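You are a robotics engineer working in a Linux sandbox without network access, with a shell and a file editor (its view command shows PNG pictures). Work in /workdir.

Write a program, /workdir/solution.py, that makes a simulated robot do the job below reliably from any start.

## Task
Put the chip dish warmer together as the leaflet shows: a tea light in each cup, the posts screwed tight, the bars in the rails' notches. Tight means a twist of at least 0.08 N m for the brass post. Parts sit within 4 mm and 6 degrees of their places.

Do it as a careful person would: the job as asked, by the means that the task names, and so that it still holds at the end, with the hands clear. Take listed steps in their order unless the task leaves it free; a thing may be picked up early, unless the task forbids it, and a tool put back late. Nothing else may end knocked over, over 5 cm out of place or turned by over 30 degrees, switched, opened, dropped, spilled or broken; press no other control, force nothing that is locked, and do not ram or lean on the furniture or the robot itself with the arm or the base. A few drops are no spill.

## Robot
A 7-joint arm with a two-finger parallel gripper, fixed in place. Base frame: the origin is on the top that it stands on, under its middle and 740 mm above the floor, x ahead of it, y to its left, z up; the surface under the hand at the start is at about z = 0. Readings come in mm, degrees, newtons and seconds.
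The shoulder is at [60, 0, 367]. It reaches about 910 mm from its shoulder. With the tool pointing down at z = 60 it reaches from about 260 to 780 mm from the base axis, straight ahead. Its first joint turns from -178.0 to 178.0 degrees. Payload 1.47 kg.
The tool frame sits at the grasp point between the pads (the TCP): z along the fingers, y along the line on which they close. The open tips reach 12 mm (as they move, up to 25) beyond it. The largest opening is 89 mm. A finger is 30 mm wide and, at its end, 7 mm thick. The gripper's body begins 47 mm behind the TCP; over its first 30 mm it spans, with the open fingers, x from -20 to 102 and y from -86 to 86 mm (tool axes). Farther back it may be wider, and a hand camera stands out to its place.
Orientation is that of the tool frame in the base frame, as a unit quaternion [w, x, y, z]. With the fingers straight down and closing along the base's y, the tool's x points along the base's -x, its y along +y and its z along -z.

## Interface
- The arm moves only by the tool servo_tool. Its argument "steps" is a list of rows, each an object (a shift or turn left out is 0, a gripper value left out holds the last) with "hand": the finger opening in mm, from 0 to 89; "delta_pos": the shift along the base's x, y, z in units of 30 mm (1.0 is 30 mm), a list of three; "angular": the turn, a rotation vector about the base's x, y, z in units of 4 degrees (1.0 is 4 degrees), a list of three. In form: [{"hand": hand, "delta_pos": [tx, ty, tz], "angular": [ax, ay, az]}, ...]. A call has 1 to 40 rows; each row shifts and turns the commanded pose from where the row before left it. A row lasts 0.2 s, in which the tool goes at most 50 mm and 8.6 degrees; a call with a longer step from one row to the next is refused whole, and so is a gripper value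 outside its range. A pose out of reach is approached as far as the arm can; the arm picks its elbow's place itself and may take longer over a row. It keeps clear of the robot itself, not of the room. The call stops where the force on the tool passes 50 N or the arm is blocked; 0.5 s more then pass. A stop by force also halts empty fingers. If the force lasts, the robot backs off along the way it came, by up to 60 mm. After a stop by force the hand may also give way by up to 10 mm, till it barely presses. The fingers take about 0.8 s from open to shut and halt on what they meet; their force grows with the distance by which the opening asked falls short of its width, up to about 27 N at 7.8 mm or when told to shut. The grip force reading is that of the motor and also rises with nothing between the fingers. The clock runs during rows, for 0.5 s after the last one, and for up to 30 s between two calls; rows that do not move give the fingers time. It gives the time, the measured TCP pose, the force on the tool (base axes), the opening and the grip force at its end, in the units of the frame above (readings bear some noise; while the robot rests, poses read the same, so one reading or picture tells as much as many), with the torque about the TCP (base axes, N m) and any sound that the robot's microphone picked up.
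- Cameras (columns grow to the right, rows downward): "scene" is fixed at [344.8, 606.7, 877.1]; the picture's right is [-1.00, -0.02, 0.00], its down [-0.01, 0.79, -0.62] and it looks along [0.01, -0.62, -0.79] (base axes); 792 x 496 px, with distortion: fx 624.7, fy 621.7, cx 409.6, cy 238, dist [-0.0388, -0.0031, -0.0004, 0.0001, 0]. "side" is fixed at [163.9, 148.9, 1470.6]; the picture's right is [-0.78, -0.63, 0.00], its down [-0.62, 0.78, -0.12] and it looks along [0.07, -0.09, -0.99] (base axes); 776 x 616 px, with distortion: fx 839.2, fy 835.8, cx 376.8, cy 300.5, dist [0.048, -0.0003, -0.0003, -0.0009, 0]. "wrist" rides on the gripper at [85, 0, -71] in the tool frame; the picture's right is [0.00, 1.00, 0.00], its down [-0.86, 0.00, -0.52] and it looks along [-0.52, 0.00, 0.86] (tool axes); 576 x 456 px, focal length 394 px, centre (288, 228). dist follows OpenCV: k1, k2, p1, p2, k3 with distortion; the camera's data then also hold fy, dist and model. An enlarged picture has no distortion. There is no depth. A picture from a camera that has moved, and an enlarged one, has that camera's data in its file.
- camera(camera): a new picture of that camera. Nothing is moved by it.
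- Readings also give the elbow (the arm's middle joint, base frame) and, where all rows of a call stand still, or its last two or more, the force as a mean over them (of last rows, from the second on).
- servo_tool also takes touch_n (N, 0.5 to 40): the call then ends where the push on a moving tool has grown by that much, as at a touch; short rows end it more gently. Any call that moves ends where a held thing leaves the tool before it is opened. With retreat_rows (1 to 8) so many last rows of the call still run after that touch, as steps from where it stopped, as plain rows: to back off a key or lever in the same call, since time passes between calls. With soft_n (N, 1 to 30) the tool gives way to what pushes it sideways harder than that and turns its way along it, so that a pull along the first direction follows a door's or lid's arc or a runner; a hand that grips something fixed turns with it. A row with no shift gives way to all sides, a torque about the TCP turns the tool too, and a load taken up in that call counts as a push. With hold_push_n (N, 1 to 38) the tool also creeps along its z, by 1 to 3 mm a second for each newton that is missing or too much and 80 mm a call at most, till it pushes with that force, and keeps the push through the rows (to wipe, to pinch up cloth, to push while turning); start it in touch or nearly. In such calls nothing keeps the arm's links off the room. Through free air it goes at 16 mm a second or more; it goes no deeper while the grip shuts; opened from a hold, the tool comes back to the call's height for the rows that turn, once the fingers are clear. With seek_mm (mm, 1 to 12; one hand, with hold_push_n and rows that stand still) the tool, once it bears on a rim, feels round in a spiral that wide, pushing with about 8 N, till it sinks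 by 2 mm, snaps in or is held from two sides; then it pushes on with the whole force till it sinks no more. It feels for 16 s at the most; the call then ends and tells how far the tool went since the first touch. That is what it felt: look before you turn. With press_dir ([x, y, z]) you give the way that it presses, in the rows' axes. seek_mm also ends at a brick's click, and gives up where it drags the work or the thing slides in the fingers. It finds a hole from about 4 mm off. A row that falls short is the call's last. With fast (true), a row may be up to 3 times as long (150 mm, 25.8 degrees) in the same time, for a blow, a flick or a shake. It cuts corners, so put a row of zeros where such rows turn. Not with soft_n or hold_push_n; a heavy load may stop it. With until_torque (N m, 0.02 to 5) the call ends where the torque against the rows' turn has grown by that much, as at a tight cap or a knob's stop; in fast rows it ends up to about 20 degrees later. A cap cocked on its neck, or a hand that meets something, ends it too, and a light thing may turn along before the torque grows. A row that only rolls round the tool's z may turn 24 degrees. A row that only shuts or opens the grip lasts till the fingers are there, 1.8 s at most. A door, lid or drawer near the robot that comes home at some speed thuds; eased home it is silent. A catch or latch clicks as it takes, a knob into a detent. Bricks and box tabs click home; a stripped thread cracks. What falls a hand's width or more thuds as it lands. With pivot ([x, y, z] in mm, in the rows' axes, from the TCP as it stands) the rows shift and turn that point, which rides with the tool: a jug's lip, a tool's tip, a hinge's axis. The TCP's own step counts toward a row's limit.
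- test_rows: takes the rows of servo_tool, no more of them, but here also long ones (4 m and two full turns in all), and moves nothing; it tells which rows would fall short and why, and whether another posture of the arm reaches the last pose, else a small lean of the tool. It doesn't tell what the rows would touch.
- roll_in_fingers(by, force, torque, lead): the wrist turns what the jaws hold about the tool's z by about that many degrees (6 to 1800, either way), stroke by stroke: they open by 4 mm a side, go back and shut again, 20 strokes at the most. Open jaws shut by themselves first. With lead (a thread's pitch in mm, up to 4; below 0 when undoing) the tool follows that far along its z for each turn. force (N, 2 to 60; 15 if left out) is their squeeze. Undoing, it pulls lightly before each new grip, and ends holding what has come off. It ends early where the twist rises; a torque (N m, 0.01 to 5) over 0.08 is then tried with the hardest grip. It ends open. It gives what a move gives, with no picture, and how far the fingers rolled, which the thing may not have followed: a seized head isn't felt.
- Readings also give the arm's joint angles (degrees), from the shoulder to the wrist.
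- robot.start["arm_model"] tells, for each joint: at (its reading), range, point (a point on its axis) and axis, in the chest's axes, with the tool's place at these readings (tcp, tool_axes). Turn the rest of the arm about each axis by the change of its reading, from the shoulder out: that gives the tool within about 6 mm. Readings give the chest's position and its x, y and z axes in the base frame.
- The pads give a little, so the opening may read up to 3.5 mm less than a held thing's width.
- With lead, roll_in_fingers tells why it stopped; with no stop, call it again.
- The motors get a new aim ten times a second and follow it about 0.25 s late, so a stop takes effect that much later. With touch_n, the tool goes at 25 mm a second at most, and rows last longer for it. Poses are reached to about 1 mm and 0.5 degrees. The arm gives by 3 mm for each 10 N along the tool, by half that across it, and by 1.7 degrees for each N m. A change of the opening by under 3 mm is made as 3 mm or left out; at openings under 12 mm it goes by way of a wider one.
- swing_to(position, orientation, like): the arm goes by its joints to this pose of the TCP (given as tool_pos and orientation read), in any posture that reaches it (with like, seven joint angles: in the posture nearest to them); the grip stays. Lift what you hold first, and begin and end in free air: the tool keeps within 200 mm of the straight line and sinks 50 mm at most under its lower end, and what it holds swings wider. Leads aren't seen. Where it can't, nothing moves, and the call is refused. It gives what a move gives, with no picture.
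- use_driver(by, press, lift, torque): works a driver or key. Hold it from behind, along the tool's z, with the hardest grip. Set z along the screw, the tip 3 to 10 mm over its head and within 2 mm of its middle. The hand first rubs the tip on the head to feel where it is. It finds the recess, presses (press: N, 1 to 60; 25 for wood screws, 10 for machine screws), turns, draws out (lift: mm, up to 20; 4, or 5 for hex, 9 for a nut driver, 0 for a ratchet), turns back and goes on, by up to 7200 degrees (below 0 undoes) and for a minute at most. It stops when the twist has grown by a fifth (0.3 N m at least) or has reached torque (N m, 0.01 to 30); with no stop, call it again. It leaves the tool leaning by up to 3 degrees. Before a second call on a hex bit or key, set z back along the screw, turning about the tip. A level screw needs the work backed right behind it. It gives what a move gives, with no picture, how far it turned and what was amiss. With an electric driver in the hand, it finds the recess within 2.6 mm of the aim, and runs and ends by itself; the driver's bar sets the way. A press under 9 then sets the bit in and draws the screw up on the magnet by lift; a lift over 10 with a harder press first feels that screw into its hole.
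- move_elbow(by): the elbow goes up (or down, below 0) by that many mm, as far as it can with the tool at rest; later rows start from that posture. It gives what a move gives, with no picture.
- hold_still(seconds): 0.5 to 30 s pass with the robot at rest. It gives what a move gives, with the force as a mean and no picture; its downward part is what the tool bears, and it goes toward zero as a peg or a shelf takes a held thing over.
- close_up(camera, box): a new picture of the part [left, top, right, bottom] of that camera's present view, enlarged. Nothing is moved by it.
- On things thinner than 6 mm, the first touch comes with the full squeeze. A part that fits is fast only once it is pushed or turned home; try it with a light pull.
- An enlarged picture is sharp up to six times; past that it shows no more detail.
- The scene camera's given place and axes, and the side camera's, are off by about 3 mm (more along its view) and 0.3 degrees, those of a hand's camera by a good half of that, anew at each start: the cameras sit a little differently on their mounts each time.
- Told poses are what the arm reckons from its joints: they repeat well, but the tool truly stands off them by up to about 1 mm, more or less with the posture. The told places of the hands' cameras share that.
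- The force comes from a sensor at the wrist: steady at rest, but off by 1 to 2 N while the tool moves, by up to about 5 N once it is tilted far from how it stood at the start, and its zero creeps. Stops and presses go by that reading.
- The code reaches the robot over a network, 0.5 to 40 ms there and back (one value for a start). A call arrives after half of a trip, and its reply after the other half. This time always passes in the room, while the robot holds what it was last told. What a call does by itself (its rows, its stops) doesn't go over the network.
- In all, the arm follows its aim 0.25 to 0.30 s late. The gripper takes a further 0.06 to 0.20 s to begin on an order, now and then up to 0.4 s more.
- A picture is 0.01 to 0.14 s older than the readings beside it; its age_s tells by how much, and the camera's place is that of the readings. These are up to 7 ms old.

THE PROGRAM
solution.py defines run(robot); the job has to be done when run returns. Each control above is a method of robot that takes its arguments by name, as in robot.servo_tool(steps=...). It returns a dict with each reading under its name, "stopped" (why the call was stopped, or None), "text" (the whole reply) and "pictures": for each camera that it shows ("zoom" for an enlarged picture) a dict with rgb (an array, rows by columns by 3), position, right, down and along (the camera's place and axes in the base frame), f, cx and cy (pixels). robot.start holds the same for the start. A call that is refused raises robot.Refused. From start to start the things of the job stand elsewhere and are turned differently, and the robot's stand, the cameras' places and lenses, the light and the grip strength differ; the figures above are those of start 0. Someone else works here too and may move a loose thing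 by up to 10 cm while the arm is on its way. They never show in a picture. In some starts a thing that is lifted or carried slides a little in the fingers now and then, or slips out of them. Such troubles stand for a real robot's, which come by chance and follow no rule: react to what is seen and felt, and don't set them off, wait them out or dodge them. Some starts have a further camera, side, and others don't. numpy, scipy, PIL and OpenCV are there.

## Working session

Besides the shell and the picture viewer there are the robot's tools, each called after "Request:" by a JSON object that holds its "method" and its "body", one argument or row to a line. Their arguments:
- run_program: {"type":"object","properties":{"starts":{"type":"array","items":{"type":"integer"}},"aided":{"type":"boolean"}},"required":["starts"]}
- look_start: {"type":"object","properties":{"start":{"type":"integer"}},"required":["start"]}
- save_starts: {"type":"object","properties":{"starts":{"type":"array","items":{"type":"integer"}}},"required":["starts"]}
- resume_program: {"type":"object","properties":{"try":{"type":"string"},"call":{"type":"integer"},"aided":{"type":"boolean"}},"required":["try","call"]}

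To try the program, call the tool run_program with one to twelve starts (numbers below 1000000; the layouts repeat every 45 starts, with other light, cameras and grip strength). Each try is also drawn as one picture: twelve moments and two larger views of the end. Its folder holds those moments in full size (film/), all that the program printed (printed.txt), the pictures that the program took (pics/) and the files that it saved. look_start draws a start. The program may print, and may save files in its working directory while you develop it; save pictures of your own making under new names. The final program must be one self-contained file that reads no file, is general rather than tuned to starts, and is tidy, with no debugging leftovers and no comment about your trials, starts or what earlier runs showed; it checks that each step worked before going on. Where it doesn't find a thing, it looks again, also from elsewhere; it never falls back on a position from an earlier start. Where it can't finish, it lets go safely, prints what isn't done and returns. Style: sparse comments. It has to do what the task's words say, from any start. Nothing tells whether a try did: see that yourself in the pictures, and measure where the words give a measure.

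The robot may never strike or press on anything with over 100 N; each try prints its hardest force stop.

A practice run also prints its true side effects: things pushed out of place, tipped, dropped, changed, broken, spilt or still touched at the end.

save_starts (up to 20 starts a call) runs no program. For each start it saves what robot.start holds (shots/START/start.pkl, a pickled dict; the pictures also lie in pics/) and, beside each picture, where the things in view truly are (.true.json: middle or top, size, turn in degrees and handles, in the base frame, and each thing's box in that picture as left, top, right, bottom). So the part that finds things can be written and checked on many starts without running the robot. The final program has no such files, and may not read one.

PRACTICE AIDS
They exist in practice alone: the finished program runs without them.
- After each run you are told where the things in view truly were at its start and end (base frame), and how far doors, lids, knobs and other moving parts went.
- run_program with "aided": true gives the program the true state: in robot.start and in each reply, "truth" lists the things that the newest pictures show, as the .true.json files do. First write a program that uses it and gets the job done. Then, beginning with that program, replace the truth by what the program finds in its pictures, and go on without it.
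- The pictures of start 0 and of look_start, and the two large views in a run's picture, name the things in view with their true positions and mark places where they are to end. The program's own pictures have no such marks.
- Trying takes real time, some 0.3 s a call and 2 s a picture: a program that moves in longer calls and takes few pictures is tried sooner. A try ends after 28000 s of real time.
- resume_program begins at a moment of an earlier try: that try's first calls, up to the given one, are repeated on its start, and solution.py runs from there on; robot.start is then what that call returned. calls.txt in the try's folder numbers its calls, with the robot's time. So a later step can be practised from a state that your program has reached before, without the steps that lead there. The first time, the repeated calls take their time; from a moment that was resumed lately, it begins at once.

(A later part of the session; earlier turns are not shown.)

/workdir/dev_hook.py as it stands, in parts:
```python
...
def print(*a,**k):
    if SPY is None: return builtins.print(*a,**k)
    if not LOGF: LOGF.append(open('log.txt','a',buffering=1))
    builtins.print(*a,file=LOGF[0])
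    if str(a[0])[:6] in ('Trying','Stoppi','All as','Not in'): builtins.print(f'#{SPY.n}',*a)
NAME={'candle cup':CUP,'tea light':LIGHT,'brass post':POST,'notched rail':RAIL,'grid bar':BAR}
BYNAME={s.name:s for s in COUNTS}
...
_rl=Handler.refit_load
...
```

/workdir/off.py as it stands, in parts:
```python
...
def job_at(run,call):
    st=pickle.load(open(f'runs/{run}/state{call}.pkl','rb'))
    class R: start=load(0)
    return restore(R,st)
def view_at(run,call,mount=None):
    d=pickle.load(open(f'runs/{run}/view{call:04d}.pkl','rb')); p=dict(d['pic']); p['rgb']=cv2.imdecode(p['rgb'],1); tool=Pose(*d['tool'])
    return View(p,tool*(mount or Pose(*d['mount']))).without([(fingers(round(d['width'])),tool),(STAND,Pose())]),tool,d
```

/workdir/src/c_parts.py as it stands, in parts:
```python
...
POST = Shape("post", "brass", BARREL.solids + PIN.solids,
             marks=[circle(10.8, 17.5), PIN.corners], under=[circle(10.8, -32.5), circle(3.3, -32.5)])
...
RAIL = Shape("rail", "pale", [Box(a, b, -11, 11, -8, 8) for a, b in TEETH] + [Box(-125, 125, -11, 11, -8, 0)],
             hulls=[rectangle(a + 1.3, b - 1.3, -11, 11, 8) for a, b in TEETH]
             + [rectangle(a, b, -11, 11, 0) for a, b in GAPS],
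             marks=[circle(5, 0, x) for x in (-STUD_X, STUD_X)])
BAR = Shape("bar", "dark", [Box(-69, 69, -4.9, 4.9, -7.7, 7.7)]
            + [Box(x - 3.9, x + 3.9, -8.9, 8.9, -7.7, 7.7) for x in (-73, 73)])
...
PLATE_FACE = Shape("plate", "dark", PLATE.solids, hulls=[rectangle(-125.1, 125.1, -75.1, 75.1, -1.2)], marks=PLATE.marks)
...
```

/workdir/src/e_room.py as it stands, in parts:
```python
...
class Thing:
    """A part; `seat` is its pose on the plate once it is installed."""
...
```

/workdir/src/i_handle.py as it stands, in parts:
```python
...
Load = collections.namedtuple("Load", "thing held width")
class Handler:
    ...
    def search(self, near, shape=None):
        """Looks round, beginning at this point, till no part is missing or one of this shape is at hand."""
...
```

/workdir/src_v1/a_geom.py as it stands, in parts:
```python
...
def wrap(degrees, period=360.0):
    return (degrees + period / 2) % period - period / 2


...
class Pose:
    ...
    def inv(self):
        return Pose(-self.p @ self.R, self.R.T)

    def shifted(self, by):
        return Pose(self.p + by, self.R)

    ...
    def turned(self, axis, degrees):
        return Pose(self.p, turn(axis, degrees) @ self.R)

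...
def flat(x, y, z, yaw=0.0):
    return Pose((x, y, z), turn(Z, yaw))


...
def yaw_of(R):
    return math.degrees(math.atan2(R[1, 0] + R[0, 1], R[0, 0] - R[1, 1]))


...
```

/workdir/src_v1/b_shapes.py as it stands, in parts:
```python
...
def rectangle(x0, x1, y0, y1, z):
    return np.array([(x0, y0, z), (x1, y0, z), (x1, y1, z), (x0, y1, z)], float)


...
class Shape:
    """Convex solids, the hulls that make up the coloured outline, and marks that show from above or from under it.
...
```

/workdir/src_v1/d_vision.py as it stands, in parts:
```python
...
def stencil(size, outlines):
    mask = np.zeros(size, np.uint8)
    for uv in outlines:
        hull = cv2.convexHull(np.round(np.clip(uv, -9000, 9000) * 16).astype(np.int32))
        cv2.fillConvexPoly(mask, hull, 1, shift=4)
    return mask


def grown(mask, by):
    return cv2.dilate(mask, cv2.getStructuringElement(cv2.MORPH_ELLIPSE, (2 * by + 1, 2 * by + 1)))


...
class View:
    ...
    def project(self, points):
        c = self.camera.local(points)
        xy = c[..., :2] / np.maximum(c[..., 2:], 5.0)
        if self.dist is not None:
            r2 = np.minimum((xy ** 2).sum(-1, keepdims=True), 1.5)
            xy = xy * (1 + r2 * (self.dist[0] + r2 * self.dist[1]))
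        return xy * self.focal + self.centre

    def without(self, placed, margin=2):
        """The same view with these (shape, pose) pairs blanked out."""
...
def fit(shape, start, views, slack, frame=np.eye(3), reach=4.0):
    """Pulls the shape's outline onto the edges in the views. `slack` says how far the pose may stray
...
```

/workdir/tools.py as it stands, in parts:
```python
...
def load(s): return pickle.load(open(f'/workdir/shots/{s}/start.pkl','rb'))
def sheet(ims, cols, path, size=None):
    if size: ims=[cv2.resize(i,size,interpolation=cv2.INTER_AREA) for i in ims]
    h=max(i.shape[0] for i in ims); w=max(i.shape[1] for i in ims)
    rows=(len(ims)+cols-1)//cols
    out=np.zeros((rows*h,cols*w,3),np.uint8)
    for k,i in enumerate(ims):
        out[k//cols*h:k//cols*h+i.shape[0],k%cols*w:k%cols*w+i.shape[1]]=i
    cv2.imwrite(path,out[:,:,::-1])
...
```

```bash
cd /workdir && awk '{print NR": "$0}' runs/049_start26/log.txt | grep -v "seated\|plate \[\|SWING\|screwed" | cut -c1-190 | sed -n 28,135p
```

```text
43:   #85 above -1.1 F [-0.3 -0.1  0.9] J [  52.  -33. -114.  161.  -83.   30.   66.]
45: -- #87 t=170 insert
46:   #89 refit tea light e[1.2 0.1 0.9] tilt 1/0 s0.62 f1.00 
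47:   #91 picked tea light at [490.  89.  21.] lean -1 twist 3 w 37.6 Fz 0.3
48:   #93 load tea light shift [-0.2  0.   0. ] [-0.   0.1  0. ] e[0.1 0.1 0.8] tilt 1/1 w 37.6 s0.37 f0.30
50:   #98 above -1.3 F [-0.5  0.2  1.1] J [  61.  -37. -111.  162.  -85.   34.   13.]
52: -- #100 t=189 insert
53:   #102 refit tea light e[ 0.1 -0.2 -0.4] tilt 0/0 s0.60 f0.96 
54:   #104 picked tea light at [403.  65.  20.] lean 0 twist 4 w 38.0 Fz 0.2
55:   #106 load tea light shift [-0.5  0.1 -0. ] [ 0.   0.1 -0. ] e[0.1 0.  0.4] tilt 0/0 w 38.0 s0.37 f0.22
57:   #111 above -0.7 F [-0.7  0.7  1.3] J [  81.  -31. -116.  160.  -80.   29.   17.]
59: -- #113 t=206 insert
61:   #117 refit post e[-1.1 -2.  -7.1] tilt 90/76 s0.55 f0.97 pin 0.56
63:   #121 refit post e[-0.1 -0.4 -1.2] tilt 72/76 s0.39 f0.84 s0.43 f0.95 pin 0.55
64:   #123 refit post e[ 0.3 -0.2 -0.1] tilt 75/76 s0.42 f0.85 s0.45 f0.93 pin 0.52
65:   #125 picked post at [340. 189.  18.] lean -20 twist -75 w 21.6 Fz -1.6
66:   #126 servo_tool stopped: stopped in row 5: the held thing left the tool; the commanded pose is now the measured one [-0.3, 0.4, 0.2]
67: Trying again: stopped in row 5: the held thing left the tool; the commanded pose is now the measured one.
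69:   stock [('rai', 121, -334, 18), ('rai', 167, -379, 18), ('bar', -20, -309, 18), ('bar', 98, -190, 18), ('bar', 59, -230, 18), ('bar', 19, -269, 18), ('pos', 471, 326, 11), ('pos', 388, 
70: -- #132 t=241 recover
71:   #134 refit post e[-0.6 -1.  -0.2] tilt 90/89 s0.63 f0.96 pin 0.60
72:   #136 refit post e[-0.5 -0.9 -0.1] tilt 90/89 s0.44 f0.83 s0.62 f0.95 pin 0.58
73:   #138 picked post at [388. 197.  21.] lean -35 twist -79 w 21.2 Fz -2.0
74:   #140 load post shift [ 0.1 -0.2  0.1] [-0.  0. -0.] e[0.3 0.3 0.5] tilt 0/0 w 21.2 s0.43 f0.96
75:   #142 above 0.3 F [-0.5 -0.1  0.9] J [  -7.   48.   47.  150. -128.   85.  162.]
76: -- #143 t=264 set down
78:   #147 refit post e[-0.4 -0.4 -0.5] tilt 0/0 s0.51 f0.93 
79:   #149 picked post at [424. 169.  42.] lean 0 twist 5 w 22.0 Fz -1.5
80:   #150 servo_tool stopped: stopped in row 8: the held thing left the tool; the commanded pose is now the measured one [-0.4, -0.1, 0.0]
81: Trying again: stopped in row 8: the held thing left the tool; the commanded pose is now the measured one.
83:   stock [('rai', 121, -334, 18), ('rai', 167, -379, 18), ('bar', -20, -309, 18), ('bar', 98, -190, 18), ('bar', 59, -230, 18), ('bar', 19, -269, 18), ('pos', 471, 326, 11), ('pos', 308, 
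84: -- #156 t=285 recover
85:   #158 refit post e[ 0.1  0.2 -0.5] tilt 0/0 s0.53 f0.92 
86:   #160 picked post at [421.  24.  43.] lean -0 twist -4 w 21.2 Fz -1.7
87:   #162 load post shift [-0.3 -0.1 -0. ] [-0.  0. -0.] e[-0.1 -0.   0.3] tilt 0/0 w 21.2 s0.50 f0.90
89:   #164 above -0.5 F [ 0.1  0.6 -3.1] J [  89.  -44. -111.  149.  -76.   42.   56.]
92: -- #180 t=354 insert
93:   #182 refit post e[-0.2 -0.6 -0.2] tilt 90/90 s0.55 f0.95 pin 0.69
96:   #189 refit post e[ 0.1 -0.4  0.2] tilt 90/90 s0.51 f0.92 s0.54 f0.95 pin 0.67
97:   #191 picked post at [308.  80.  21.] lean 50 twist 60 w 21.2 Fz -1.8
99:   #195 load post shift [1.4 0.1 0.1] [ 0.  0. -0.] e[5.2 1.  1.6] tilt 0/5 w 21.2 s0.58 f0.86
100:   #197 above 2.5 F [-0.8  0.   0.5] J [ 33.  54. -31.  98.  18.  76. -22.]
101: -- #198 t=389 set down
103:   #202 refit post e[ 0.2  0.1 -0.5] tilt 0/0 s0.52 f0.93 
104:   #206 picked post at [446.  15.  43.] lean -0 twist -2 w 22.0 Fz -1.6
105:   #208 load post shift [-0.1  0.1  0. ] [ 0. -0. -0.] e[-0.7  0.4  0.1] tilt 0/0 w 22.0 s0.45 f0.87
107:   #212 above -0.4 F [-0.4  0.6 -3.5] J [  70.  -60. -100.  168.  -92.   58.   64.]
110: -- #228 t=466 insert
111:   #230 refit post e[-0.2 -0.8 -0.3] tilt 90/90 s0.50 f0.93 pin 0.71
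113:   #234 refit post e[-0.2 -0.6 -0.1] tilt 90/90 s0.45 f0.86 s0.48 f0.92 pin 0.66
114:   #236 picked post at [471. 327.  11.] lean -30 twist -18 w 21.6 Fz -1.7
115:   #238 load post shift [ 0.2 -0.  -0. ] [ 0.  -0.2  0. ] e[ 0.5 -0.2 -0.2] tilt 0/1 w 21.6 s0.46 f0.95
116:   #240 above -0.1 F [0.5 0.2 0.4] J [ 97.  74. -30. 147.  53. -39.  57.]
117:   #241 MISPREDICT [ 97.  74. -30. 147.  53. -39.  57.] -> [117.  73. -35. 155.  51. -27.  69.] foreseen [107.  68. -29. 152.  62. -34.  53.]
118: -- #241 t=492 set down
119:   #242 REACH [136.  56. -59. 167.  52. -16.  51.] [-92.9, 214.0, 507.1] out of reach, approached as far as the arm can: row 3 (row 3: the arm would meet the robot's body; short by 5.0 m
120:   #244 MISPREDICT [127.  56. -63. 160.  48. -17.  47.] -> [130.  19. -72. 146. 101. -40. -35.] foreseen [150.  62. -96. 162.  44.   6.  32.]
122:   #247 refit post e[ 0.2 -0.1 -0.5] tilt 0/0 s0.51 f0.92 
123:   #252 picked post at [459. 134.  43.] lean 0 twist -4 w 21.6 Fz -2.0
124:   #254 load post shift [-0.2 -0.2 -0. ] [0.  0.1 0. ] e[-0.3  0.2 -0.2] tilt 0/0 w 21.6 s0.52 f0.90
126:   #259 above -0.4 F [ 0.2  0.  -3.1] J [  50.  -42. -111.  150.  -75.   39.   51.]
129: -- #277 t=580 insert
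130:   #279 refit post e[ 0.  -0.4 -0.8] tilt 102/102 s0.59 f0.92 pin 0.66
131:   #281 refit post e[0.5 0.1 0.4] tilt 102/102 s0.52 f0.86 s0.57 f0.91 pin 0.67
132:   #283 picked post at [282. 150.  14.] lean 2 twist -40 w 22.0 Fz -1.6
133:   #285 load post shift [ 0.1 -0.1  0.1] [-0. -0. -0.] e[ 0.9 -0.4  0.4] tilt 90/90 w 22.0 s0.55 f0.84
134:   #287 above 0.9 F [-1.1 -0.1  0.2] J [ 122.  -57. -121.  128.  -64.   50.   74.]
135: -- #288 t=599 set down
136:   #290 refit post e[ 0.1 -0.8 -0.2] tilt 90/91 s0.64 f0.97 pin 0.67
137:   #292 refit post e[ 0.1 -0.4 -0.3] tilt 90/91 s0.54 f0.96 s0.58 f0.96 pin 0.67
138:   #294 picked post at [451.  56.  21.] lean 55 twist -36 w 21.2 Fz -1.8
139:   #295 servo_tool stopped: stopped in row 4: the held thing left the tool; the commanded pose is now the measured one [-0.3, 0.0, 0.1]
140: Trying again: stopped in row 4: the held thing left the tool; the commanded pose is now the measured one.
142:   stock [('rai', 121, -334, 18), ('rai', 167, -379, 18), ('bar', -20, -309, 18), ('bar', 98, -190, 18), ('bar', 59, -230, 18), ('bar', 19, -269, 18), ('pos', 458, 48, 21)]
143: -- #301 t=618 recover
144:   #303 refit post e[-0.5 -0.4 -0.2] tilt 90/90 s0.65 f0.98 pin 0.69
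146:   #307 refit post e[-0.5 -0.5 -0.1] tilt 90/90 s0.53 f0.96 s0.65 f0.98 pin 0.68
147:   #309 picked post at [458.  49.  21.] lean 55 twist -38 w 21.6 Fz -1.5
148:   #311 load post shift [ 0.4 -0.2  0.1] [-0. -0.  0.] e[0.4 0.1 0.4] tilt 0/0 w 21.6 s0.70 f0.70
149:   #313 above 0.2 F [-0.8  0.5 -0.5] J [ 125.  -75. -116.  102.  -50.   85.   47.]
150: -- #314 t=641 set down
151:   #316 refit post e[-0.7 -0.5 -0.5] tilt 0/0 s0.53 f0.93 
152:   #321 picked post at [447.  17.  43.] lean 0 twist -3 w 22.0 Fz -1.7
153:   #323 load post shift [-0.   0.1 -0. ] [-0. -0. -0.] e[-0.5  0.4 -0.4] tilt 1/1 w 22.0 s0.48 f0.88
155:   #328 above -0.3 F [ 0.3  0.1 -2.9] J [  14.  -52. -100.  169.  -92.   51.   58.]
158: -- #345 t=718 insert
159:   #347 refit rail e[ 0.3 -0.3  0.1] tilt 0/0 s0.45 f0.62 
160:   #349 picked rail at [ 122. -334.   18.] lean 0 twist -55 w 22.0 Fz -2.0
161:   #351 load rail shift [-0.4 -0.1 -0.3] [ 0.  -0.1 -0.2] e[-0.4  0.3  0.5] tilt 0/0 w 22.0 s0.31 f0.20
163:   #356 above 0.5 F [-0.6 -0.2 -1.9] J [ 56. -55. -98. 154. -79.  56. 144.]
165: -- #358 t=740 insert
166:   #360 refit rail e[-0.5  0.3  0.1] tilt 0/0 s0.42 f0.40 
167:   #362 picked rail at [ 168. -380.   18.] lean -30 twist -60 w 22.0 Fz -2.2
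168:   #363 SOUND ['heard: thud']
169:   #363 servo_tool stopped: stopped in row 5: the held thing left the tool; the commanded pose is now the measured one [-0.8, 0.1, -0.5]
170: Trying again: stopped in row 5: the held thing left the tool; the commanded pose is now the measured one.
173:   stock [('bar', -20, -309, 18), ('bar', 98, -190, 18), ('bar', 59, -230, 18), ('bar', 19, -269, 18)]
174: -- #368 t=758 recover
175:   stock [('bar', -20, -309, 18), ('bar', 98, -190, 18), ('bar', 59, -230, 18), ('bar', 19, -269, 18)]
176:   stock [('bar', -20, -309, 18), ('bar', 98, -190, 18), ('bar', 59, -230, 18), ('bar', 19, -269, 18)]
177:   stock [('bar', -20, -309, 18), ('bar', 98, -190, 18), ('bar', 59, -230, 18), ('bar', 19, -269, 18)]
178:   stock [('bar', -20, -309, 18), ('bar', 98, -190, 18), ('bar', 59, -230, 18), ('bar', 19, -269, 18)]
180:   stock [('bar', -20, -309, 18), ('bar', 98, -190, 18), ('bar', 59, -230, 18), ('bar', 19, -269, 18)]
182:   stock [('bar', -20, -309, 18), ('bar', 98, -190, 18), ('bar', 59, -230, 18), ('bar', 19, -269, 18)]
183:   stock [('bar', -20, -309, 18), ('bar', 98, -190, 18), ('bar', 59, -230, 18), ('bar', 19, -269, 18)]
184:   stock [('bar', -20, -309, 18), ('bar', 98, -190, 18), ('bar', 59, -230, 18), ('bar', 19, -269, 18)]
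185:   stock [('bar', -20, -309, 18), ('bar', 98, -190, 18), ('bar', 59, -230, 18), ('bar', 19, -269, 18)]
186:   stock [('bar', -20, -309, 18), ('bar', 98, -190, 18), ('bar', 59, -230, 18), ('bar', 19, -269, 18)]
```

```bash
cd /workdir && for f in runs/04[0-9]_*/log.txt runs/03[7-9]_*/printed.txt; do awk -v f=$f '/picked/{p=$0} /servo_tool stopped.*held thing|grip missed|slipped out/{print substr(f,6,14) " | " substr(p,3,62) " | " substr($0,1,60)}' $f; done | cut -c1-150; ls runs | grep -c "^04[0-9]"
```

```text
042_start59/lo | #222 picked post at [305. 109.  21.] lean 55 twist -70 w 21.2  |   #229 servo_tool stopped: stopped in row 2: the held thing 
042_start70/lo | #17 picked cup at [ 499. -273.   17.] lean -0 twist 2 w 46.1 F | Trying again: the grip missed the cup.
045_start57/lo | #256 picked post at [405. 188.  42.] lean 0 twist 1 w 21.6 Fz  |   #257 servo_tool stopped: stopped in row 8: the held thing 
045_start57/lo | #318 picked bar at [ -20. -309.   18.] lean -0 twist 59 w 9.9  |   #319 servo_tool stopped: stopped in row 1: the held thing 
045_start69/lo | #240 picked post at [413. 234.  21.] lean 55 twist 44 w 21.6 F |   #241 servo_tool stopped: stopped in row 1: the held thing 
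045_start69/lo | #354 picked bar at [ -44. -336.   18.] lean 0 twist 67 w 9.9 F |   #355 servo_tool stopped: stopped in row 5: the held thing 
046_start48/lo | #338 picked bar at [  60. -230.   18.] lean -10 twist 45 w 10. |   #339 servo_tool stopped: stopped in row 7: the held thing 
046_start58/lo | #229 picked post at [358. 144.  21.] lean -0 twist 37 w 21.3 F |   #230 servo_tool stopped: stopped in row 11: the held thing
046_start58/lo | #255 picked post at [420. 129.  21.] lean 55 twist -35 w 21.3  |   #256 servo_tool stopped: stopped in row 2: the held thing 
046_start63/lo | #210 picked post at [514. 267.  11.] lean 50 twist -94 w 22.1  |   #211 servo_tool stopped: stopped in row 13: the held thing
046_start77/lo | #180 picked post at [449. -54.  42.] lean 0 twist 8 w 22.0 Fz  |   #212 servo_tool stopped: stopped in row 4: the held thing 
046_start82/lo | #441 picked bar at [  63. -225.   18.] lean -10 twist 46 w 10. |   #442 servo_tool stopped: stopped in row 4: the held thing 
046_start88/lo | #150 picked post at [273. 153.  11.] lean -35 twist -82 w 21.3 |   #151 servo_tool stopped: stopped in row 12: the held thing
046_start88/lo | #289 picked post at [406. 187.  43.] lean -0 twist 2 w 21.7 Fz |   #314 servo_tool stopped: stopped in row 4: the held thing 
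046_start98/lo | #326 picked bar at [205. -77.  18.] lean -20 twist 27 w 10.1 F |   #327 servo_tool stopped: stopped in row 4: the held thing 
046_start98/lo | #343 picked bar at [ 204. -133.   18.] lean -10 twist 42 w 10. |   #344 servo_tool stopped: stopped in row 8: the held thing 
049_start26/lo | #125 picked post at [340. 189.  18.] lean -20 twist -75 w 21.6 |   #126 servo_tool stopped: stopped in row 5: the held thing 
049_start26/lo | #149 picked post at [424. 169.  42.] lean 0 twist 5 w 22.0 Fz  |   #150 servo_tool stopped: stopped in row 8: the held thing 
049_start26/lo | #294 picked post at [451.  56.  21.] lean 55 twist -36 w 21.2  |   #295 servo_tool stopped: stopped in row 4: the held thing 
049_start26/lo | #362 picked rail at [ 168. -380.   18.] lean -30 twist -60 w 2 |   #363 servo_tool stopped: stopped in row 5: the held thing 
049_start35/lo | #44 picked cup at [517. 205.  17.] lean -0 twist 6 w 45.1 Fz - |   #45 servo_tool stopped: stopped in row 6: the held thing l
049_start6/log | #366 picked bar at [  60. -230.   18.] lean -10 twist 45 w 9.9 |   #367 servo_tool stopped: stopped in row 4: the held thing 
049_start63/lo | #17 picked rail at [ 232. -312.   18.] lean -0 twist -81 w 22. | Trying again: the grip missed the cup.
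049_start63/lo | #17 picked rail at [ 232. -312.   18.] lean -0 twist -81 w 22. |   #55 servo_tool stopped: stopped in row 4: the held thing l
049_start98/lo | #69 picked cup at [367. 587.  17.] lean 10 twist -2 w 45.9 Fz  | Trying again: the grip missed the tea light.
037_start91/pr | #294 picked rail at [ 133. -415.   18.] lean -30 twist -54 w 2 |   #295 servo_tool stopped: stopped in row 5: the held thing 
038_start55/pr | #289 picked post at [343. 250.  11.] lean -35 twist 1 w 21.2 F |   #290 servo_tool stopped: stopped in row 16: the held thing
039_start64/pr | #52 picked cup at [600. 102.  17.] lean -0 twist 5 w 45.2 Fz - |   #53 servo_tool stopped: stopped in row 4: the held thing l
039_start64/pr | #63 picked cup at [566.  61.  17.] lean -0 twist 8 w 46.0 Fz - | Trying again: the grip missed the tea light.
039_start70/pr | #200 picked post at [ 499. -155.   43.] lean -0 twist 5 w 22.0 | Trying again: the grip missed the post.
47
```

```bash
cd /workdir && ls runs/049_start63/film | head -20; python3 -c "
from tools import *
import glob
fs=[glob.glob('runs/049_start63/o%04d*.jpg'%n)[0] for n in (24,30,352,367)]+[glob.glob('runs/046_start82/o%04d*.jpg'%n)[0] for n in (385,413)]
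sheet([cv2.imread(f)[:,:,::-1] for f in fs],3,'v/a.png')"
```

```text
00_0s.png
01_48s.png
02_87s.png
03_112s.png
04_143s.png
05_204s.png
06_253s.png
07_349s.png
08_437s.png
09_544s.png
10_760s.png
11_830s.png
```

View /workdir/v/a.png

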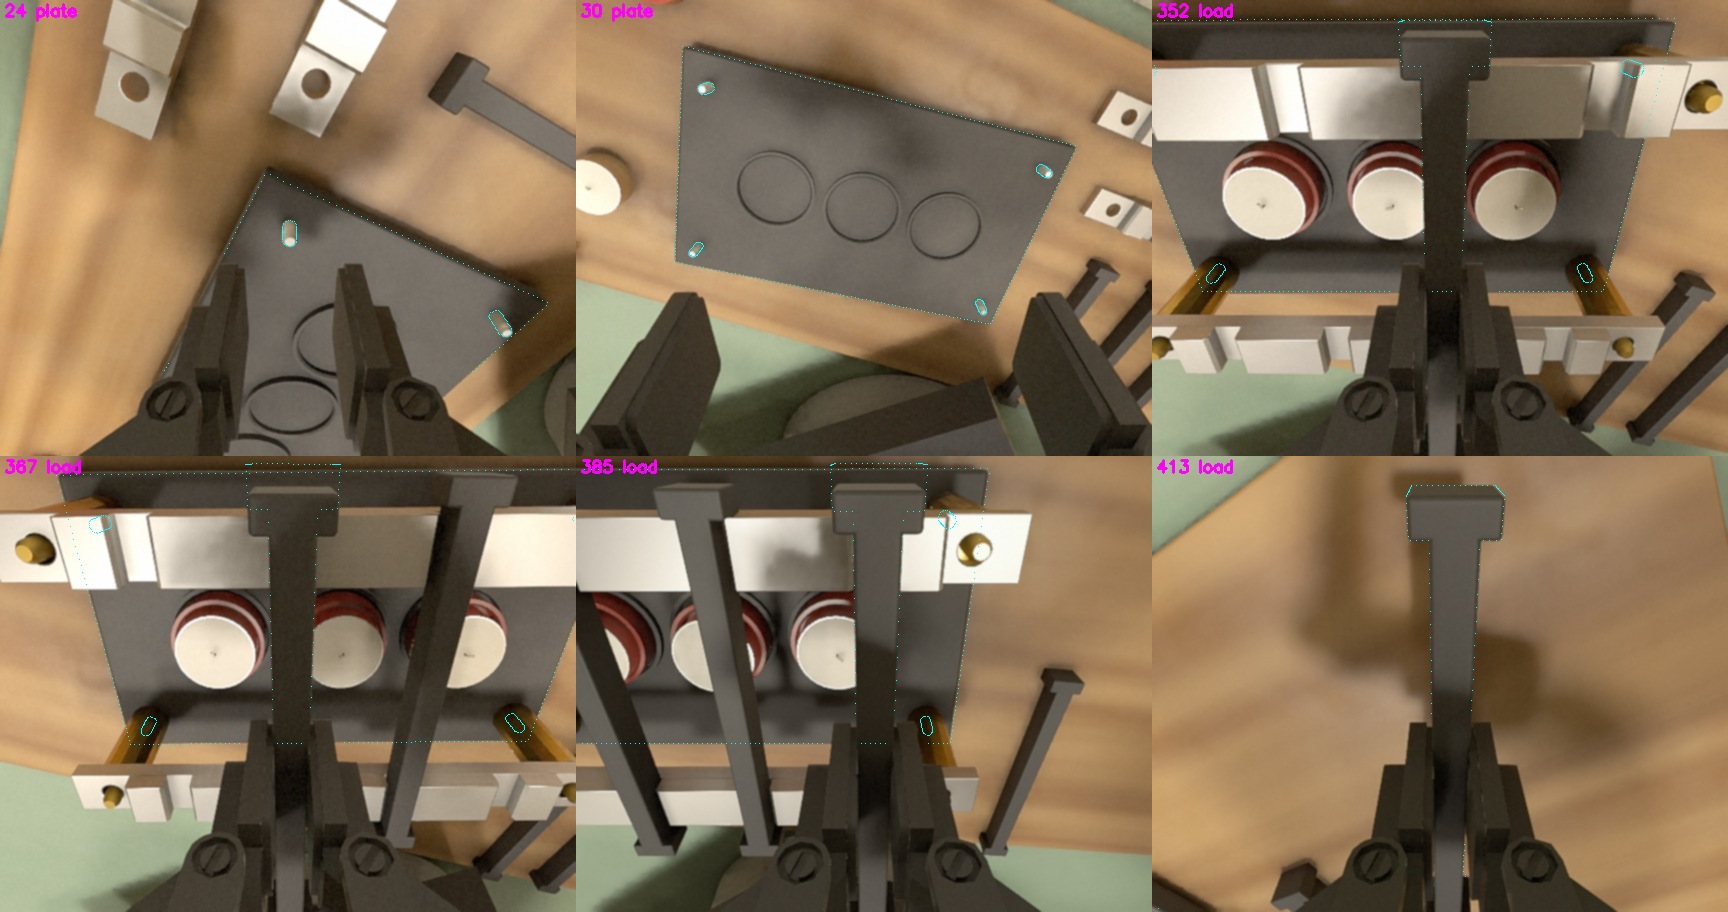

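```bash
cd /workdir && cat off.py && python3 - <<'E'
import pickle
v=pickle.load(open('runs/049_start63/view0367.pkl','rb'))
print([t for t in v['truth'] if t['name']=='grid bar'][:2])
E
grep -h "load bar" runs/04[5-9]_*/log.txt | awk '{print $0}' | sed 's/\[ */[/g' | awk '{s=$5; gsub(/\[/,"",s); if (s>1.5||s<-1.5) print}' | cut -c1-130; grep -h "load bar" runs/04[5-9]_*/log.txt | wc -l;  grep -h "load" runs/04[5-9]_*/log.txt | python3 -c "
import sys,re
for l in sys.stdin:
    m=re.search(r'e\[\s*(\S+)\s+(\S+)\s+(\S+?)\s*\] tilt (\d+)/(\d+)',l)
    if m and 'bar' not in l and (max(abs(float(x)) for x in m.groups()[:3])>1.8 or abs(int(m[4])-int(m[5]))>2): print(l.rstrip()[:130])"
```

```text
from tools import *
G={}; exec(source()+open('dev_hook.py').read(),G); globals().update(G)
import time,glob
np.set_printoptions(suppress=True,linewidth=200)
def job_at(run,call):
    st=pickle.load(open(f'runs/{run}/state{call}.pkl','rb'))
    class R: start=load(0)
    return restore(R,st)
def view_at(run,call,mount=None):
    d=pickle.load(open(f'runs/{run}/view{call:04d}.pkl','rb')); p=dict(d['pic']); p['rgb']=cv2.imdecode(p['rgb'],1); tool=Pose(*d['tool'])
    return View(p,tool*(mount or Pose(*d['mount']))).without([(fingers(round(d['width'])),tool),(STAND,Pose())]),tool,d
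[{'name': 'grid bar', 'centre': [99.0, -191.0, 18.0], 'size': [18.0, 154.0, 16.0], 'yaw': -135.0, 'tilt': 0, 'foot_top_z': [10.0, 26.0]}, {'name': 'grid bar', 'centre': [60.0, -230.0, 18.0], 'size': [18.0, 154.0, 16.0], 'yaw': -135.0, 'tilt': 0, 'foot_top_z': [10.0, 26.0]}]
  #302 load bar shift [-0.   0.1  0.1] [0.  -0.1  0. ] e[-0.2  0.2 -0.5] tilt 0/0 w 10.1 s0.34 f0.99
  #314 load bar shift [-0.1 -0.   0. ] [-0.  -0.1 -0. ] e[-0.8  0.1  0. ] tilt 0/0 w 10.1 s0.33 f0.99
  #307 load bar shift [-0.2 -0.3  0. ] [-0.  -0.  -0.1] e[-0.1  0.1 -0.3] tilt 0/0 w 10.1 s0.25 f0.99
  #320 load bar shift [-0.2 -0.1  0. ] [-0.  0. -0.] e[-0.2 -0.6 -0.6] tilt 0/0 w 10.1 s0.25 f1.00
  #347 load bar shift [-0.3 -0.2 -0. ] [-0.  -0.1 -0. ] e[-0.3 -0.4 -0.2] tilt 0/0 w 10.1 s0.31 f1.00
  #328 load bar shift [-0.2  0.1  0. ] [0.  -0.1  0. ] e[-0.1 -0.3 -0.1] tilt 0/0 w 10.0 s0.39 f0.97
  #351 load bar shift [-0.  -0.   0.1] [-0.  -0.1 -0. ] e[-0.5 -0.1  0.1] tilt 0/0 w 10.0 s0.36 f0.99
  #336 load bar shift [-0.3  0.2  0. ] [0.  -0.   0.1] e[-0.4 -0.2 -0.4] tilt 0/0 w 10.0 s0.35 f0.99
  #363 load bar shift [-0.1  0.1  0. ] [0. -0.  0.] e[-0.9 -0.1 -0.8] tilt 0/0 w 10.0 s0.40 f0.99
  #329 load bar shift [-0.1 -0.2  0. ] [-0.  -0.  -0.1] e[-0.5 -0.2 -0.4] tilt 0/0 w 9.9 s0.40 f0.98
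  #327 load bar shift [-0.1  0.1  0. ] [0. -0.  0.] e[0.3 0.4 0.3] tilt 0/0 w 10.0 s0.23 f1.00
  #345 load bar shift [-0.2  0.1  0.1] [0.  -0.1  0. ] e[-0.7  0.1 -0.2] tilt 0/0 w 9.9 s0.38 f0.98
  #334 load bar shift [4.3 -0.1 -0.4] [-0.1 -1.3 -0.1] e[2.7 -2.1 -0.5] tilt 1/0 w 9.9 s0.36 f0.99
  #348 load bar shift [4.5 -0.  -0.3] [-0.1  0.1  0.1] e[2.4 -1.9 -0.3] tilt 0/0 w 9.9 s0.29 f0.99
  #360 load bar shift [4.5 -0.1  0.3] [-0.1 -0.3 -0.2] e[3.2 -1.8 -1.1] tilt 1/0 w 10.1 s0.33 f0.99
  #372 load bar shift [4.3 -0.  -0.1] [-0.  -1.2 -0.1] e[2.6 -2.  -0.7] tilt 1/0 w 10.1 s0.29 f1.00
  #385 load bar shift [4.5 -0.1 -0.3] [0.1 -0.8  0. ] e[2.7 -1.6 -0.5] tilt 1/0 w 10.1 s0.36 f1.00
  #427 load bar shift [4. -0. -1.] [0.  -1.6  0. ] e[2.3 -1.6  0.1] tilt 2/0 w 10.1 s0.37 f0.99
  #350 load bar shift [-0.  -0.1 -0. ] [-0.  0. -0.] e[-0.3 -0.1 -1.1] tilt 0/0 w 10.0 s0.25 f1.00
  #367 load bar shift [3.5  0.1 -0.2] [0.  -2.1  0.2] e[2.7 -1.6  0.4] tilt 2/0 w 9.9 s0.40 f0.99
  #380 load bar shift [3.   0.2 -0.9] [0.  -2.3  0.4] e[2.7 -1.9  0.1] tilt 2/0 w 9.9 s0.37 f0.99
  #329 load bar shift [-0.  -0.4  0. ] [-0.   0.  -0.1] e[0.6  0.4 -0.4] tilt 0/0 w 9.9 s0.26 f1.00
  #369 load bar shift [-0.2 -0.3 -0. ] [-0.   0.1 -0.1] e[-0.1  0.6  0.2] tilt 0/1 w 9.9 s0.42 f0.98
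  #353 load bar shift [1.8 0.  0.1] [0.  0.6 0.1] e[0.2  0.2 -0.6] tilt 0/0 w 10.0 s0.23 f1.00
  #344 load bar shift [-0.4 -0.2 -0. ] [-0.   0.  -0.1] e[0.4  0.3 -1.1] tilt 0/0 w 10.1 s0.37 f0.98
  #372 load bar shift [-0.   0.1 -0. ] [0. 0. 0.] e[0.4 -0.2 -0.7] tilt 0/0 w 10.1 s0.31 f0.99
  #349 load bar shift [-0.1 -0.   0.1] [-0.  -0.1 -0. ] e[-1.1  0.5 -0.1] tilt 0/0 w 10.1 s0.36 f0.99
  #341 load bar shift [-0.  -0.3 -0. ] [-0.   0.  -0.1] e[0.2  0.9 -0.3] tilt 0/0 w 9.9 s0.25 f1.00
  #352 load bar shift [2.7  0.  -0.7] [-0.  -2.1  0.1] e[2.4 -0.8  1.1] tilt 2/0 w 9.9 s0.29 f1.00
  #367 load bar shift [4.9  0.1 -0.6] [0.  -1.3  0.3] e[4.3 -1.9  0.4] tilt 1/0 w 9.9 s0.28 f0.99
  #391 load bar shift [-0.  -0.   0.1] [0.  -0.1 -0. ] e[-0.  -0.1  0.5] tilt 0/0 w 9.9 s0.34 f0.98
  #309 load bar shift [3.   0.  -0.8] [-0.  -0.3 -0.1] e[0.9 -0.7 -0. ] tilt 0/0 w 10.1 s0.32 f0.99
  #373 load bar shift [-0.2  0.1  0.1] [0.  -0.1  0. ] e[-0.1 -0.5 -0.2] tilt 0/0 w 10.1 s0.50 f0.99
  #400 load bar shift [-0.2 -0.  -0.1] [0.  0.1 0. ] e[-0.1 -0.8  0.3] tilt 90/90 w 16.0 s0.69 f0.99
115
  #97 load tea light shift [0.7 0.  0.1] [ 0. -0.  0.] e[1.8 1.2 0.4] tilt 1/6 w 38.0 s0.34 f0.38
  #108 load tea light shift [ 0.3 -0.   0.3] [-0.   0.2 -0. ] e[ 1.7 -0.6  1.9] tilt 0/1 w 37.7 s0.55 f0.82
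  #106 load tea light shift [ 0.2 -0.   1.3] [-0.1  1.7 -0. ] e[ 1.4 -0.4  2.1] tilt 2/1 w 37.5 s0.44 f0.57
  #119 load tea light shift [ 0.8 -0.   0.2] [-0.   0.1  0. ] e[2.3 0.6 1.8] tilt 0/1 w 37.5 s0.42 f0.33
  #259 load post shift [ 0.1 -0.1  0.3] [-0.  0. -0.] e[-1.3 -0.6  2.2] tilt 0/0 w 21.3 s0.42 f0.96
  #195 load post shift [1.4 0.1 0.1] [ 0.  0. -0.] e[5.2 1.  1.6] tilt 0/5 w 21.2 s0.58 f0.86
  #144 load tea light shift [ 0.8 -0.1  0.2] [-0.   0.1  0. ] e[ 3.  -0.8  3. ] tilt 1/2 w 38.1 s0.49 f0.78
  #96 load tea light shift [ 0.1 -0.1  0.2] [0.  0.2 0. ] e[ 1.4 -1.7  2.2] tilt 0/1 w 37.4 s0.61 f0.95
  #84 load tea light shift [-0.1 -0.1  0. ] [-0.  0. -0.] e[0.3 1.3 2. ] tilt 0/1 w 37.6 s0.30 f0.51
  #162 load post shift [ 0.4 -0.1  0. ] [ 0.  0. -0.] e[-1.   0.  20.2] tilt 0/0 w 21.1 s0.17 f0.57
  #166 load post shift [ 0.4 -0.1  0.1] [ 0. -0. -0.] e[ 0.8 -0.4 20.4] tilt 0/4 w 21.1 s0.19 f0.59
  #117 load tea light shift [ 0.6 -0.1  0. ] [-0.  -0.1 -0. ] e[1.  0.8 2.4] tilt 0/3 w 37.7 s0.36 f0.38
  #303 load rail shift [ 3.9 -0.   0.1] [ 0.  -0.2  0.1] e[-2.  -4.2  0.1] tilt 0/0 w 22.0 s0.27 f0.20
  #285 load post shift [ 1.  -0.   0.3] [-0.  -0.2  0. ] e[0.2 0.3 1.9] tilt 1/1 w 21.3 s0.49 f0.97
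```

```bash
cd /workdir && grep -l "e\[-1.   0.  20.2\]" runs/04*/log.txt | while read f; do echo $f; grep -B5 -A14 "e\[-1.   0.  20.2\]" $f | cut -c1-170; done; grep -l "shift \[ 3.9 -0.   0.1\]" runs/04*/log.txt
cat > t32.py <<'E'
from off import *
import re,sys,os
def cases():
    if os.path.exists('loads.pkl'): return pickle.load(open('loads.pkl','rb'))
    out=[]
    for f in sorted(glob.glob('runs/04[2-9]_*/log.txt')+glob.glob('runs/05*/log.txt')):
        run=f.split('/')[1]
        for l in open(f):
            m=re.search(r'#(\d+) load (.+?) shift \[(.*?)\] \[.*?\] e\[(.*?)\] tilt (\d+)/(\d+) w (\S+)',l)
            if m and int(m[5])<8 and int(m[6])<8 and os.path.exists(f'runs/{run}/view{int(m[1]):04d}.pkl'):
                out.append((run,int(m[1]),m[2],np.array(m[3].split(),float),np.array(m[4].split(),float),float(m[7])))
    pickle.dump(out,open('loads.pkl','wb')); return out
def setup(run,call,name,shift,e,w):
    view,tool,d=view_at(run,call); shape=BYNAME[name]
    st=max(int(s.split('state')[1][:-4]) for s in glob.glob(f'runs/{run}/state*.pkl') if int(s.split('state')[1][:-4])<call)
    job=job_at(run,st)
    t=min((t for t in d['truth'] if NAME.get(t['name']) is shape),key=lambda t:np.linalg.norm(t['centre']-tool.p))
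    yaw=t['yaw']+(90 if t['size'][1]>t['size'][0] else 0)
    if shape in (BAR,RAIL): yaw=yaw_of(tool.R)+wrap(yaw_of(tool.R)-yaw_of(tool.R),180)
    true=flat(*t['centre'],yaw); prior=true.shifted(e-tool.R@shift)
    job.room.things=[x for x in job.room.things if x.seat or x.shape is not shape]
    th=Thing(shape,prior); job.room.things.append(th); job.arm.tool=tool; job.arm.width=w
    job.load=Load(th,tool.inv()*prior,w)
    return job,view,true,prior
if __name__=='__main__':
    names=sys.argv[1].split(','); slides=eval(sys.argv[2])
    for sl in slides:
      errs=[]
      for c in cases():
        if c[2] not in names: continue
        job,view,true,prior=setup(*c); tool=job.arm.tool
        job.load=job.load._replace(held=job.load.held.shifted(np.array(sl[:3],float)).turned(Y,sl[3]))
        _rl(job,view); p=job.load.thing.pose; er=(p.p-true.p)@tool.R
        errs.append(er)
        if abs(er[0])>2 and len(sys.argv)>3: print(c[:3],er.round(1),(prior.p-true.p).round(1))
      errs=np.array(errs); print(sl,len(errs),'mean',errs.mean(0).round(2),'sd',errs.std(0).round(2),'x>2:',(abs(errs[:,0])>2).sum(),'z>2:',(abs(errs[:,2])>2).sum())
E
time python3 t32.py bar "[(0,0,0,0),(4,0,0,0),(-4,0,0,0),(0,0,-3,3)]"
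```

```text
runs/049_start6/log.txt
  #153 above 0.1 F [ 0.2 -1.   0.6] J [ -38.   63.   57.  148. -126.  101.  158.]
-- #154 t=311 set down
  #156 SWING True [-68.  60. 123. 155. -88. 115. 132.] -> [ 83. -64. -59. 138. -50.  89.  45.] off 2.0 4s w37
  #158 refit post e[-0.1 -0.1 -0.4] tilt 0/0 s0.52 f0.94 
  #160 picked post at [450.  18.  43.] lean 0 twist -2 w 21.1 Fz 0.0
  #162 load post shift [ 0.4 -0.1  0. ] [ 0.  0. -0.] e[-1.   0.  20.2] tilt 0/0 w 21.1 s0.17 f0.57
  #162 plate [-0.1 -0.1 -0. ] -0.1 s0.44 f0.98
Trying again: stopped in row 5: the force on the tool changed by as much as was asked; the commanded pose now lies on the row's line, as far along as the tool got.
  #166 load post shift [ 0.4 -0.1  0.1] [ 0. -0. -0.] e[ 0.8 -0.4 20.4] tilt 0/4 w 21.1 s0.19 f0.59
  #174 plate [-0.5  1.4 -0. ] 0.77 s0.42 f0.98
  stock [('rai', 168, -380, 18), ('rai', 123, -335, 18), ('bar', -19, -310, 18), ('bar', 60, -231, 18), ('bar', 20, -271, 18), ('bar', 99, -191, 17), ('pos', 497, 232, 21
-- #174 t=339 recover
  #176 refit post e[-0.1 -0.3 -0.3] tilt 90/90 s0.47 f0.94 pin 0.62
  #178 SWING True [119. -64. -71. 131. -73.  72.  48.] -> [-80.  52. 124. 139. -42.  80.  38.] off 0.0 5s w89
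  #180 refit post e[-0.4  0.1 -0.3] tilt 90/90 s0.47 f0.93 s0.42 f0.93 pin 0.59
  #183 picked post at [497. 232.  21.] lean -30 twist 13 w 21.1 Fz -1.6
  #185 load post shift [ 0.  -0.1  0.1] [-0.   0.1 -0. ] e[-0.4  0.1  0.6] tilt 0/0 w 21.1 s0.43 f0.96
  #187 above 0.1 F [ 0.2 -0.9  0.2] J [ -17.   54.   46.  150. -140.   92.  157.]
-- #188 t=369 set down
  #190 SWING True [-75.  54. 130. 164. -99.  91. 119.] -> [ 94. -56. -58. 139. -46.  83.  41.] off 5.0 5s w37
runs/049_start7/log.txtTraceback (most recent call last):
  File "/workdir/t32.py", line 33, in <module>
    _rl(job,view); p=job.load.thing.pose; er=(p.p-true.p)@tool.R
    ^^^
NameError: name '_rl' is not defined

real	0m1.062s
user	0m0.865s
sys	0m0.171s
```

```bash
cd /workdir && sed -i "s/_rl(job,view)/G['_rl'](job,view)/" t32.py && time python3 t32.py bar "[(0,0,0,0),(4,0,0,0),(-4,0,0,0),(0,0,-3,3)]"; time python3 t32.py rail "[(0,0,0,0),(4,0,0,0),(-4,0,0,0),(0,0,-3,3)]"
```

```text
(0, 0, 0, 0) 123 mean [ 0.26 -0.1   0.25] sd [1.24 0.38 0.6 ] x>2: 13 z>2: 1
(4, 0, 0, 0) 123 mean [ 2.55 -0.11  0.47] sd [2.33 0.37 0.69] x>2: 73 z>2: 2
(-4, 0, 0, 0) 123 mean [-1.84 -0.08  0.3 ] sd [1.73 0.37 0.66] x>2: 48 z>2: 1
(0, 0, -3, 3) 123 mean [ 0.28 -0.08 -1.15] sd [1.47 0.37 0.83] x>2: 20 z>2: 19
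(0, 0, 0, 0) 69 mean [-0.15  0.05 -0.14] sd [0.49 0.36 0.56] x>2: 0 z>2: 1
(4, 0, 0, 0) 69 mean [ 1.8   0.05 -0.56] sd [1.82 0.36 1.  ] x>2: 36 z>2: 8
(-4, 0, 0, 0) 69 mean [-1.49  0.07  0.68] sd [1.59 0.35 1.12] x>2: 21 z>2: 6
(0, 0, -3, 3) 69 mean [-0.13  0.15 -0.79] sd [1.02 0.39 1.49] x>2: 3 z>2: 20
real	0m26.363s
user	0m25.236s
sys	0m0.784s

real	0m27.476s
user	0m26.675s
sys	0m0.568s
```

```bash
cd /workdir && cat > t33.py <<'E'
from t32 import *
HEADS=Shape("bar","dark",BAR.solids,hulls=BAR.hulls,marks=[rectangle(x-3.9,x+3.9,-8.9,8.9,7.7) for x in (-73,73)])
def band(view,shape,pose,by=5):
    m=stencil(view.open.shape,[view.project(pose(h)) for h in shape.hulls])
    v=copy.copy(view); v.open=view.open*(1-(grown(m,by)-(1-grown(1-m,by)))); return v
def new(job,view,marks,mask,pen):
    (thing,held,width),tool=job.load,job.arm.tool
    view=view.without([(t.shape,t.pose) for t in job.room.things if t.shape is thing.shape and t is not thing])
    if mask and thing.shape is BAR: view=band(view,PLATE_FACE,job.room.plate.pose)
    shape=HEADS if marks and thing.shape is BAR else thing.shape
    fits=[]
    for dx,dz in ((0,0),(3,0),(-3,0),(6,0),(-6,0),(0,3),(3,3),(-3,3)):
        sc,pose=fit(shape,tool*held.shifted((dx,0,dz)),[view],(1.5,.7,1.5,.3,2,.3),tool.R,reach=1.5)
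        d=(tool.inv()*pose).p-held.p
        fits.append((sc*(1-pen*min(np.linalg.norm(d),3)),pose))
    return max(fits,key=first)[1]
names=sys.argv[1].split(','); C=[setup(*c) for c in cases() if c[2] in names][::int(sys.argv[3])]
for opt in eval(sys.argv[2]):
  res=[]
  for sl in [(0,0,0,0),(4,0,0,0),(-4,0,0,0),(0,0,-3,3)]:
    errs=[]
    for job,view,true,prior in C:
        tool=job.arm.tool; job.load=job.load._replace(held=(tool.inv()*prior).shifted(np.array(sl[:3],float)).turned(Y,sl[3]))
        errs.append((new(job,view,*opt).p-true.p)@tool.R)
    errs=np.array(errs); res.append(((abs(errs[:,0])>2).sum(),(abs(errs[:,2])>2).sum()))
  print(opt,len(C),[tuple(map(int,r)) for r in res],flush=True)
E
(python3 t33.py bar "[(0,0,.01),(1,0,.01)]" 2 > o1.txt & python3 t33.py bar "[(0,1,.01),(1,1,.01)]" 2 > o2.txt; wait); cat o1.txt o2.txt
```

```text
(0, 0, 0.01) 62 [(10, 4), (16, 12), (6, 18), (23, 9)]
(1, 0, 0.01) 62 [(2, 1), (9, 6), (0, 5), (8, 3)]
(0, 1, 0.01) 62 [(9, 5), (15, 18), (0, 15), (25, 9)]
(1, 1, 0.01) 62 [(0, 1), (7, 6), (0, 4), (6, 1)]
```

```bash
cd /workdir && cat t23.py | head -40; (python3 t33.py rail "[(0,0,.01),(0,0,.025)]" 1 > o1.txt & python3 t33.py bar "[(1,0,.02),(1,0,0)]" 2 > o2.txt; wait); cat o1.txt o2.txt
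```

```text
# regression: survey detection on recorded views
from off import *
import sys
runs=sorted(r[5:] for r in glob.glob('runs/0*') if glob.glob(r+'/view0011.pkl') and int(r[5:8])>=int(sys.argv[2]))
for run in runs[int(sys.argv[1])::2]:
    sts=sorted(int(f.split('state')[1][:-4]) for f in glob.glob(f'runs/{run}/state*.pkl'))
    if not sts: continue
    job=job_at(run,sts[0]); room=job.room; room.things=[]
    cs=sorted(int(f[-8:-4]) for f in glob.glob(f'runs/{run}/view*.pkl'))[:5]
    vs=[view_at(run,c,job.arm.mount) for c in cs]
    T=[t for v in vs for t in v[2]['truth']]
    Handler.__dict__['take_stock'].__closure__[0].cell_contents(job,[v[0] for v in vs])
    E=[(min(np.linalg.norm(th.pose.p-t['centre']) for t in T if NAME.get(t['name']) is th.shape).round(1),th.shape.name) for th in room.things]
    print(run,len(room.things),sorted(E)[-2:],flush=True)
(0, 0, 0.01) 69 [(0, 0), (2, 2), (1, 1), (24, 23)]
(0, 0, 0.025) 69 [(0, 0), (6, 2), (1, 1), (25, 24)]
(1, 0, 0.02) 62 [(1, 1), (9, 6), (0, 5), (7, 4)]
(1, 0, 0) 62 [(2, 4), (9, 6), (0, 5), (8, 3)]
```

```bash
cd /workdir && cat > t33.py <<'E'
from t32 import *
HEADS=Shape("bar","dark",BAR.solids,hulls=BAR.hulls,marks=[rectangle(x-3.9,x+3.9,-8.9,8.9,7.7) for x in (-73,73)])
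def new(job,view,pen,old=False):
    if old: G['_rl'](job,view); return job.load.thing.pose
    (thing,held,width),tool=job.load,job.arm.tool
    view=view.without([(t.shape,t.pose) for t in job.room.things if t.shape is thing.shape and t is not thing])
    shape=HEADS if thing.shape is BAR else thing.shape
    fits=[fit(shape,tool*held,[view],(2,.7,.7,.3,.7,.3),tool.R,reach=2)]
    slides=[(3,0),(-3,0),(6,0),(-6,0),(0,3),(3,3),(-3,3)]+[(0,z) for z in (7,11,15,19)]*(shape is POST)
    for dx,dz in slides:
        sc,pose=fit(shape,(tool*held).shifted(dx*tool.R[:,0]-dz*Z),[view],(1.5,.7,1.5,.3,4,.3),tool.R,reach=2)
        fits.append((sc*pen,pose))
    return max(fits,key=first)[1]
for name in sys.argv[1].split(','):
 C=[setup(*c) for c in cases() if c[2]==name]; C=C[::max(1,len(C)//45)]
 for opt in eval(sys.argv[2]):
  res=[]
  for sl in [(0,0,0,0),(4,0,0,0),(-4,0,0,0),(0,0,3,3)]:
    errs=[]
    for job,view,true,prior in C:
        tool=job.arm.tool; job.load=job.load._replace(held=(tool.inv()*prior.shifted(sl[2]*Z)).shifted(sl[0]*X).turned(Y,sl[3]))
        errs.append((new(job,view,*opt).p-true.p)@tool.R)
    errs=np.array(errs); res.append(((abs(errs[:,0])>2).sum(),(abs(errs[:,2])>2).sum(),round(10*errs[:,0].std())))
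  print(name,opt,len(C),[tuple(map(int,r)) for r in res],flush=True)
E
(python3 t33.py "rail,cup" "[(0,1),(.96,),(.9,)]" > o1.txt & python3 t33.py "bar,tea light,post" "[(0,1),(.96,),(.9,)]" > o2.txt; wait); cat o1.txt o2.txt
```

```text
Still running in the background as job /tmp/bash_jobs.1000/c0b35e9da396 (pid 10385).bash: 10390 Killed                     python3 t33.py "bar,tea light,post" "[(0,1),(.96,),(.9,)]" > o2.txt
```

```bash
cd /workdir && kill -- -$(cat /tmp/bash_jobs.1000/c0b35e9da396/pid) 2>/dev/null; cat o1.txt o2.txt; free -m | head -2; df -h /workdir | tail -1; sed -i 's/^ C=\[setup(\*c) for c in cases() if c\[2\]==name\]; C=C\[::max(1,len(C)\/\/45)\]/ C=None; C=[c for c in cases() if c[2]==name]; C=[setup(*c) for c in C[::max(1,len(C)\/\/36)]]/' t33.py; grep -n "C=" t33.py
```

```text
rail (0, 1) 69 [(0, 1, 5), (36, 8, 18), (21, 6, 16), (10, 22, 18)]
rail (0.96,) 69 [(0, 0, 5), (4, 1, 9), (1, 0, 5), (20, 12, 22)]
bar (0, 1) 62 [(7, 1, 12), (38, 1, 23), (26, 1, 17), (10, 12, 16)]
bar (0.96,) 62 [(1, 1, 6), (8, 5, 33), (0, 6, 5), (3, 3, 9)]
bar (0.9,) 62 [(1, 1, 6), (13, 4, 34), (0, 6, 5), (3, 3, 9)]
tea light (0, 1) 53 [(3, 2, 9), (21, 20, 10), (2, 0, 8), (45, 50, 9)]
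tea light (0.96,) 53 [(9, 8, 12), (5, 1, 8), (7, 6, 10), (24, 27, 12)]
tea light (0.9,) 53 [(8, 5, 12), (6, 1, 9), (6, 5, 11), (34, 37, 12)]
               total        used        free      shared  buff/cache   available
Mem:            3984         904        3135          13         137        3080
/dev/vda        252G  5.3G   76G   7% /
15: C=None; C=[c for c in cases() if c[2]==name]; C=[setup(*c) for c in C[::max(1,len(C)//36)]]
```

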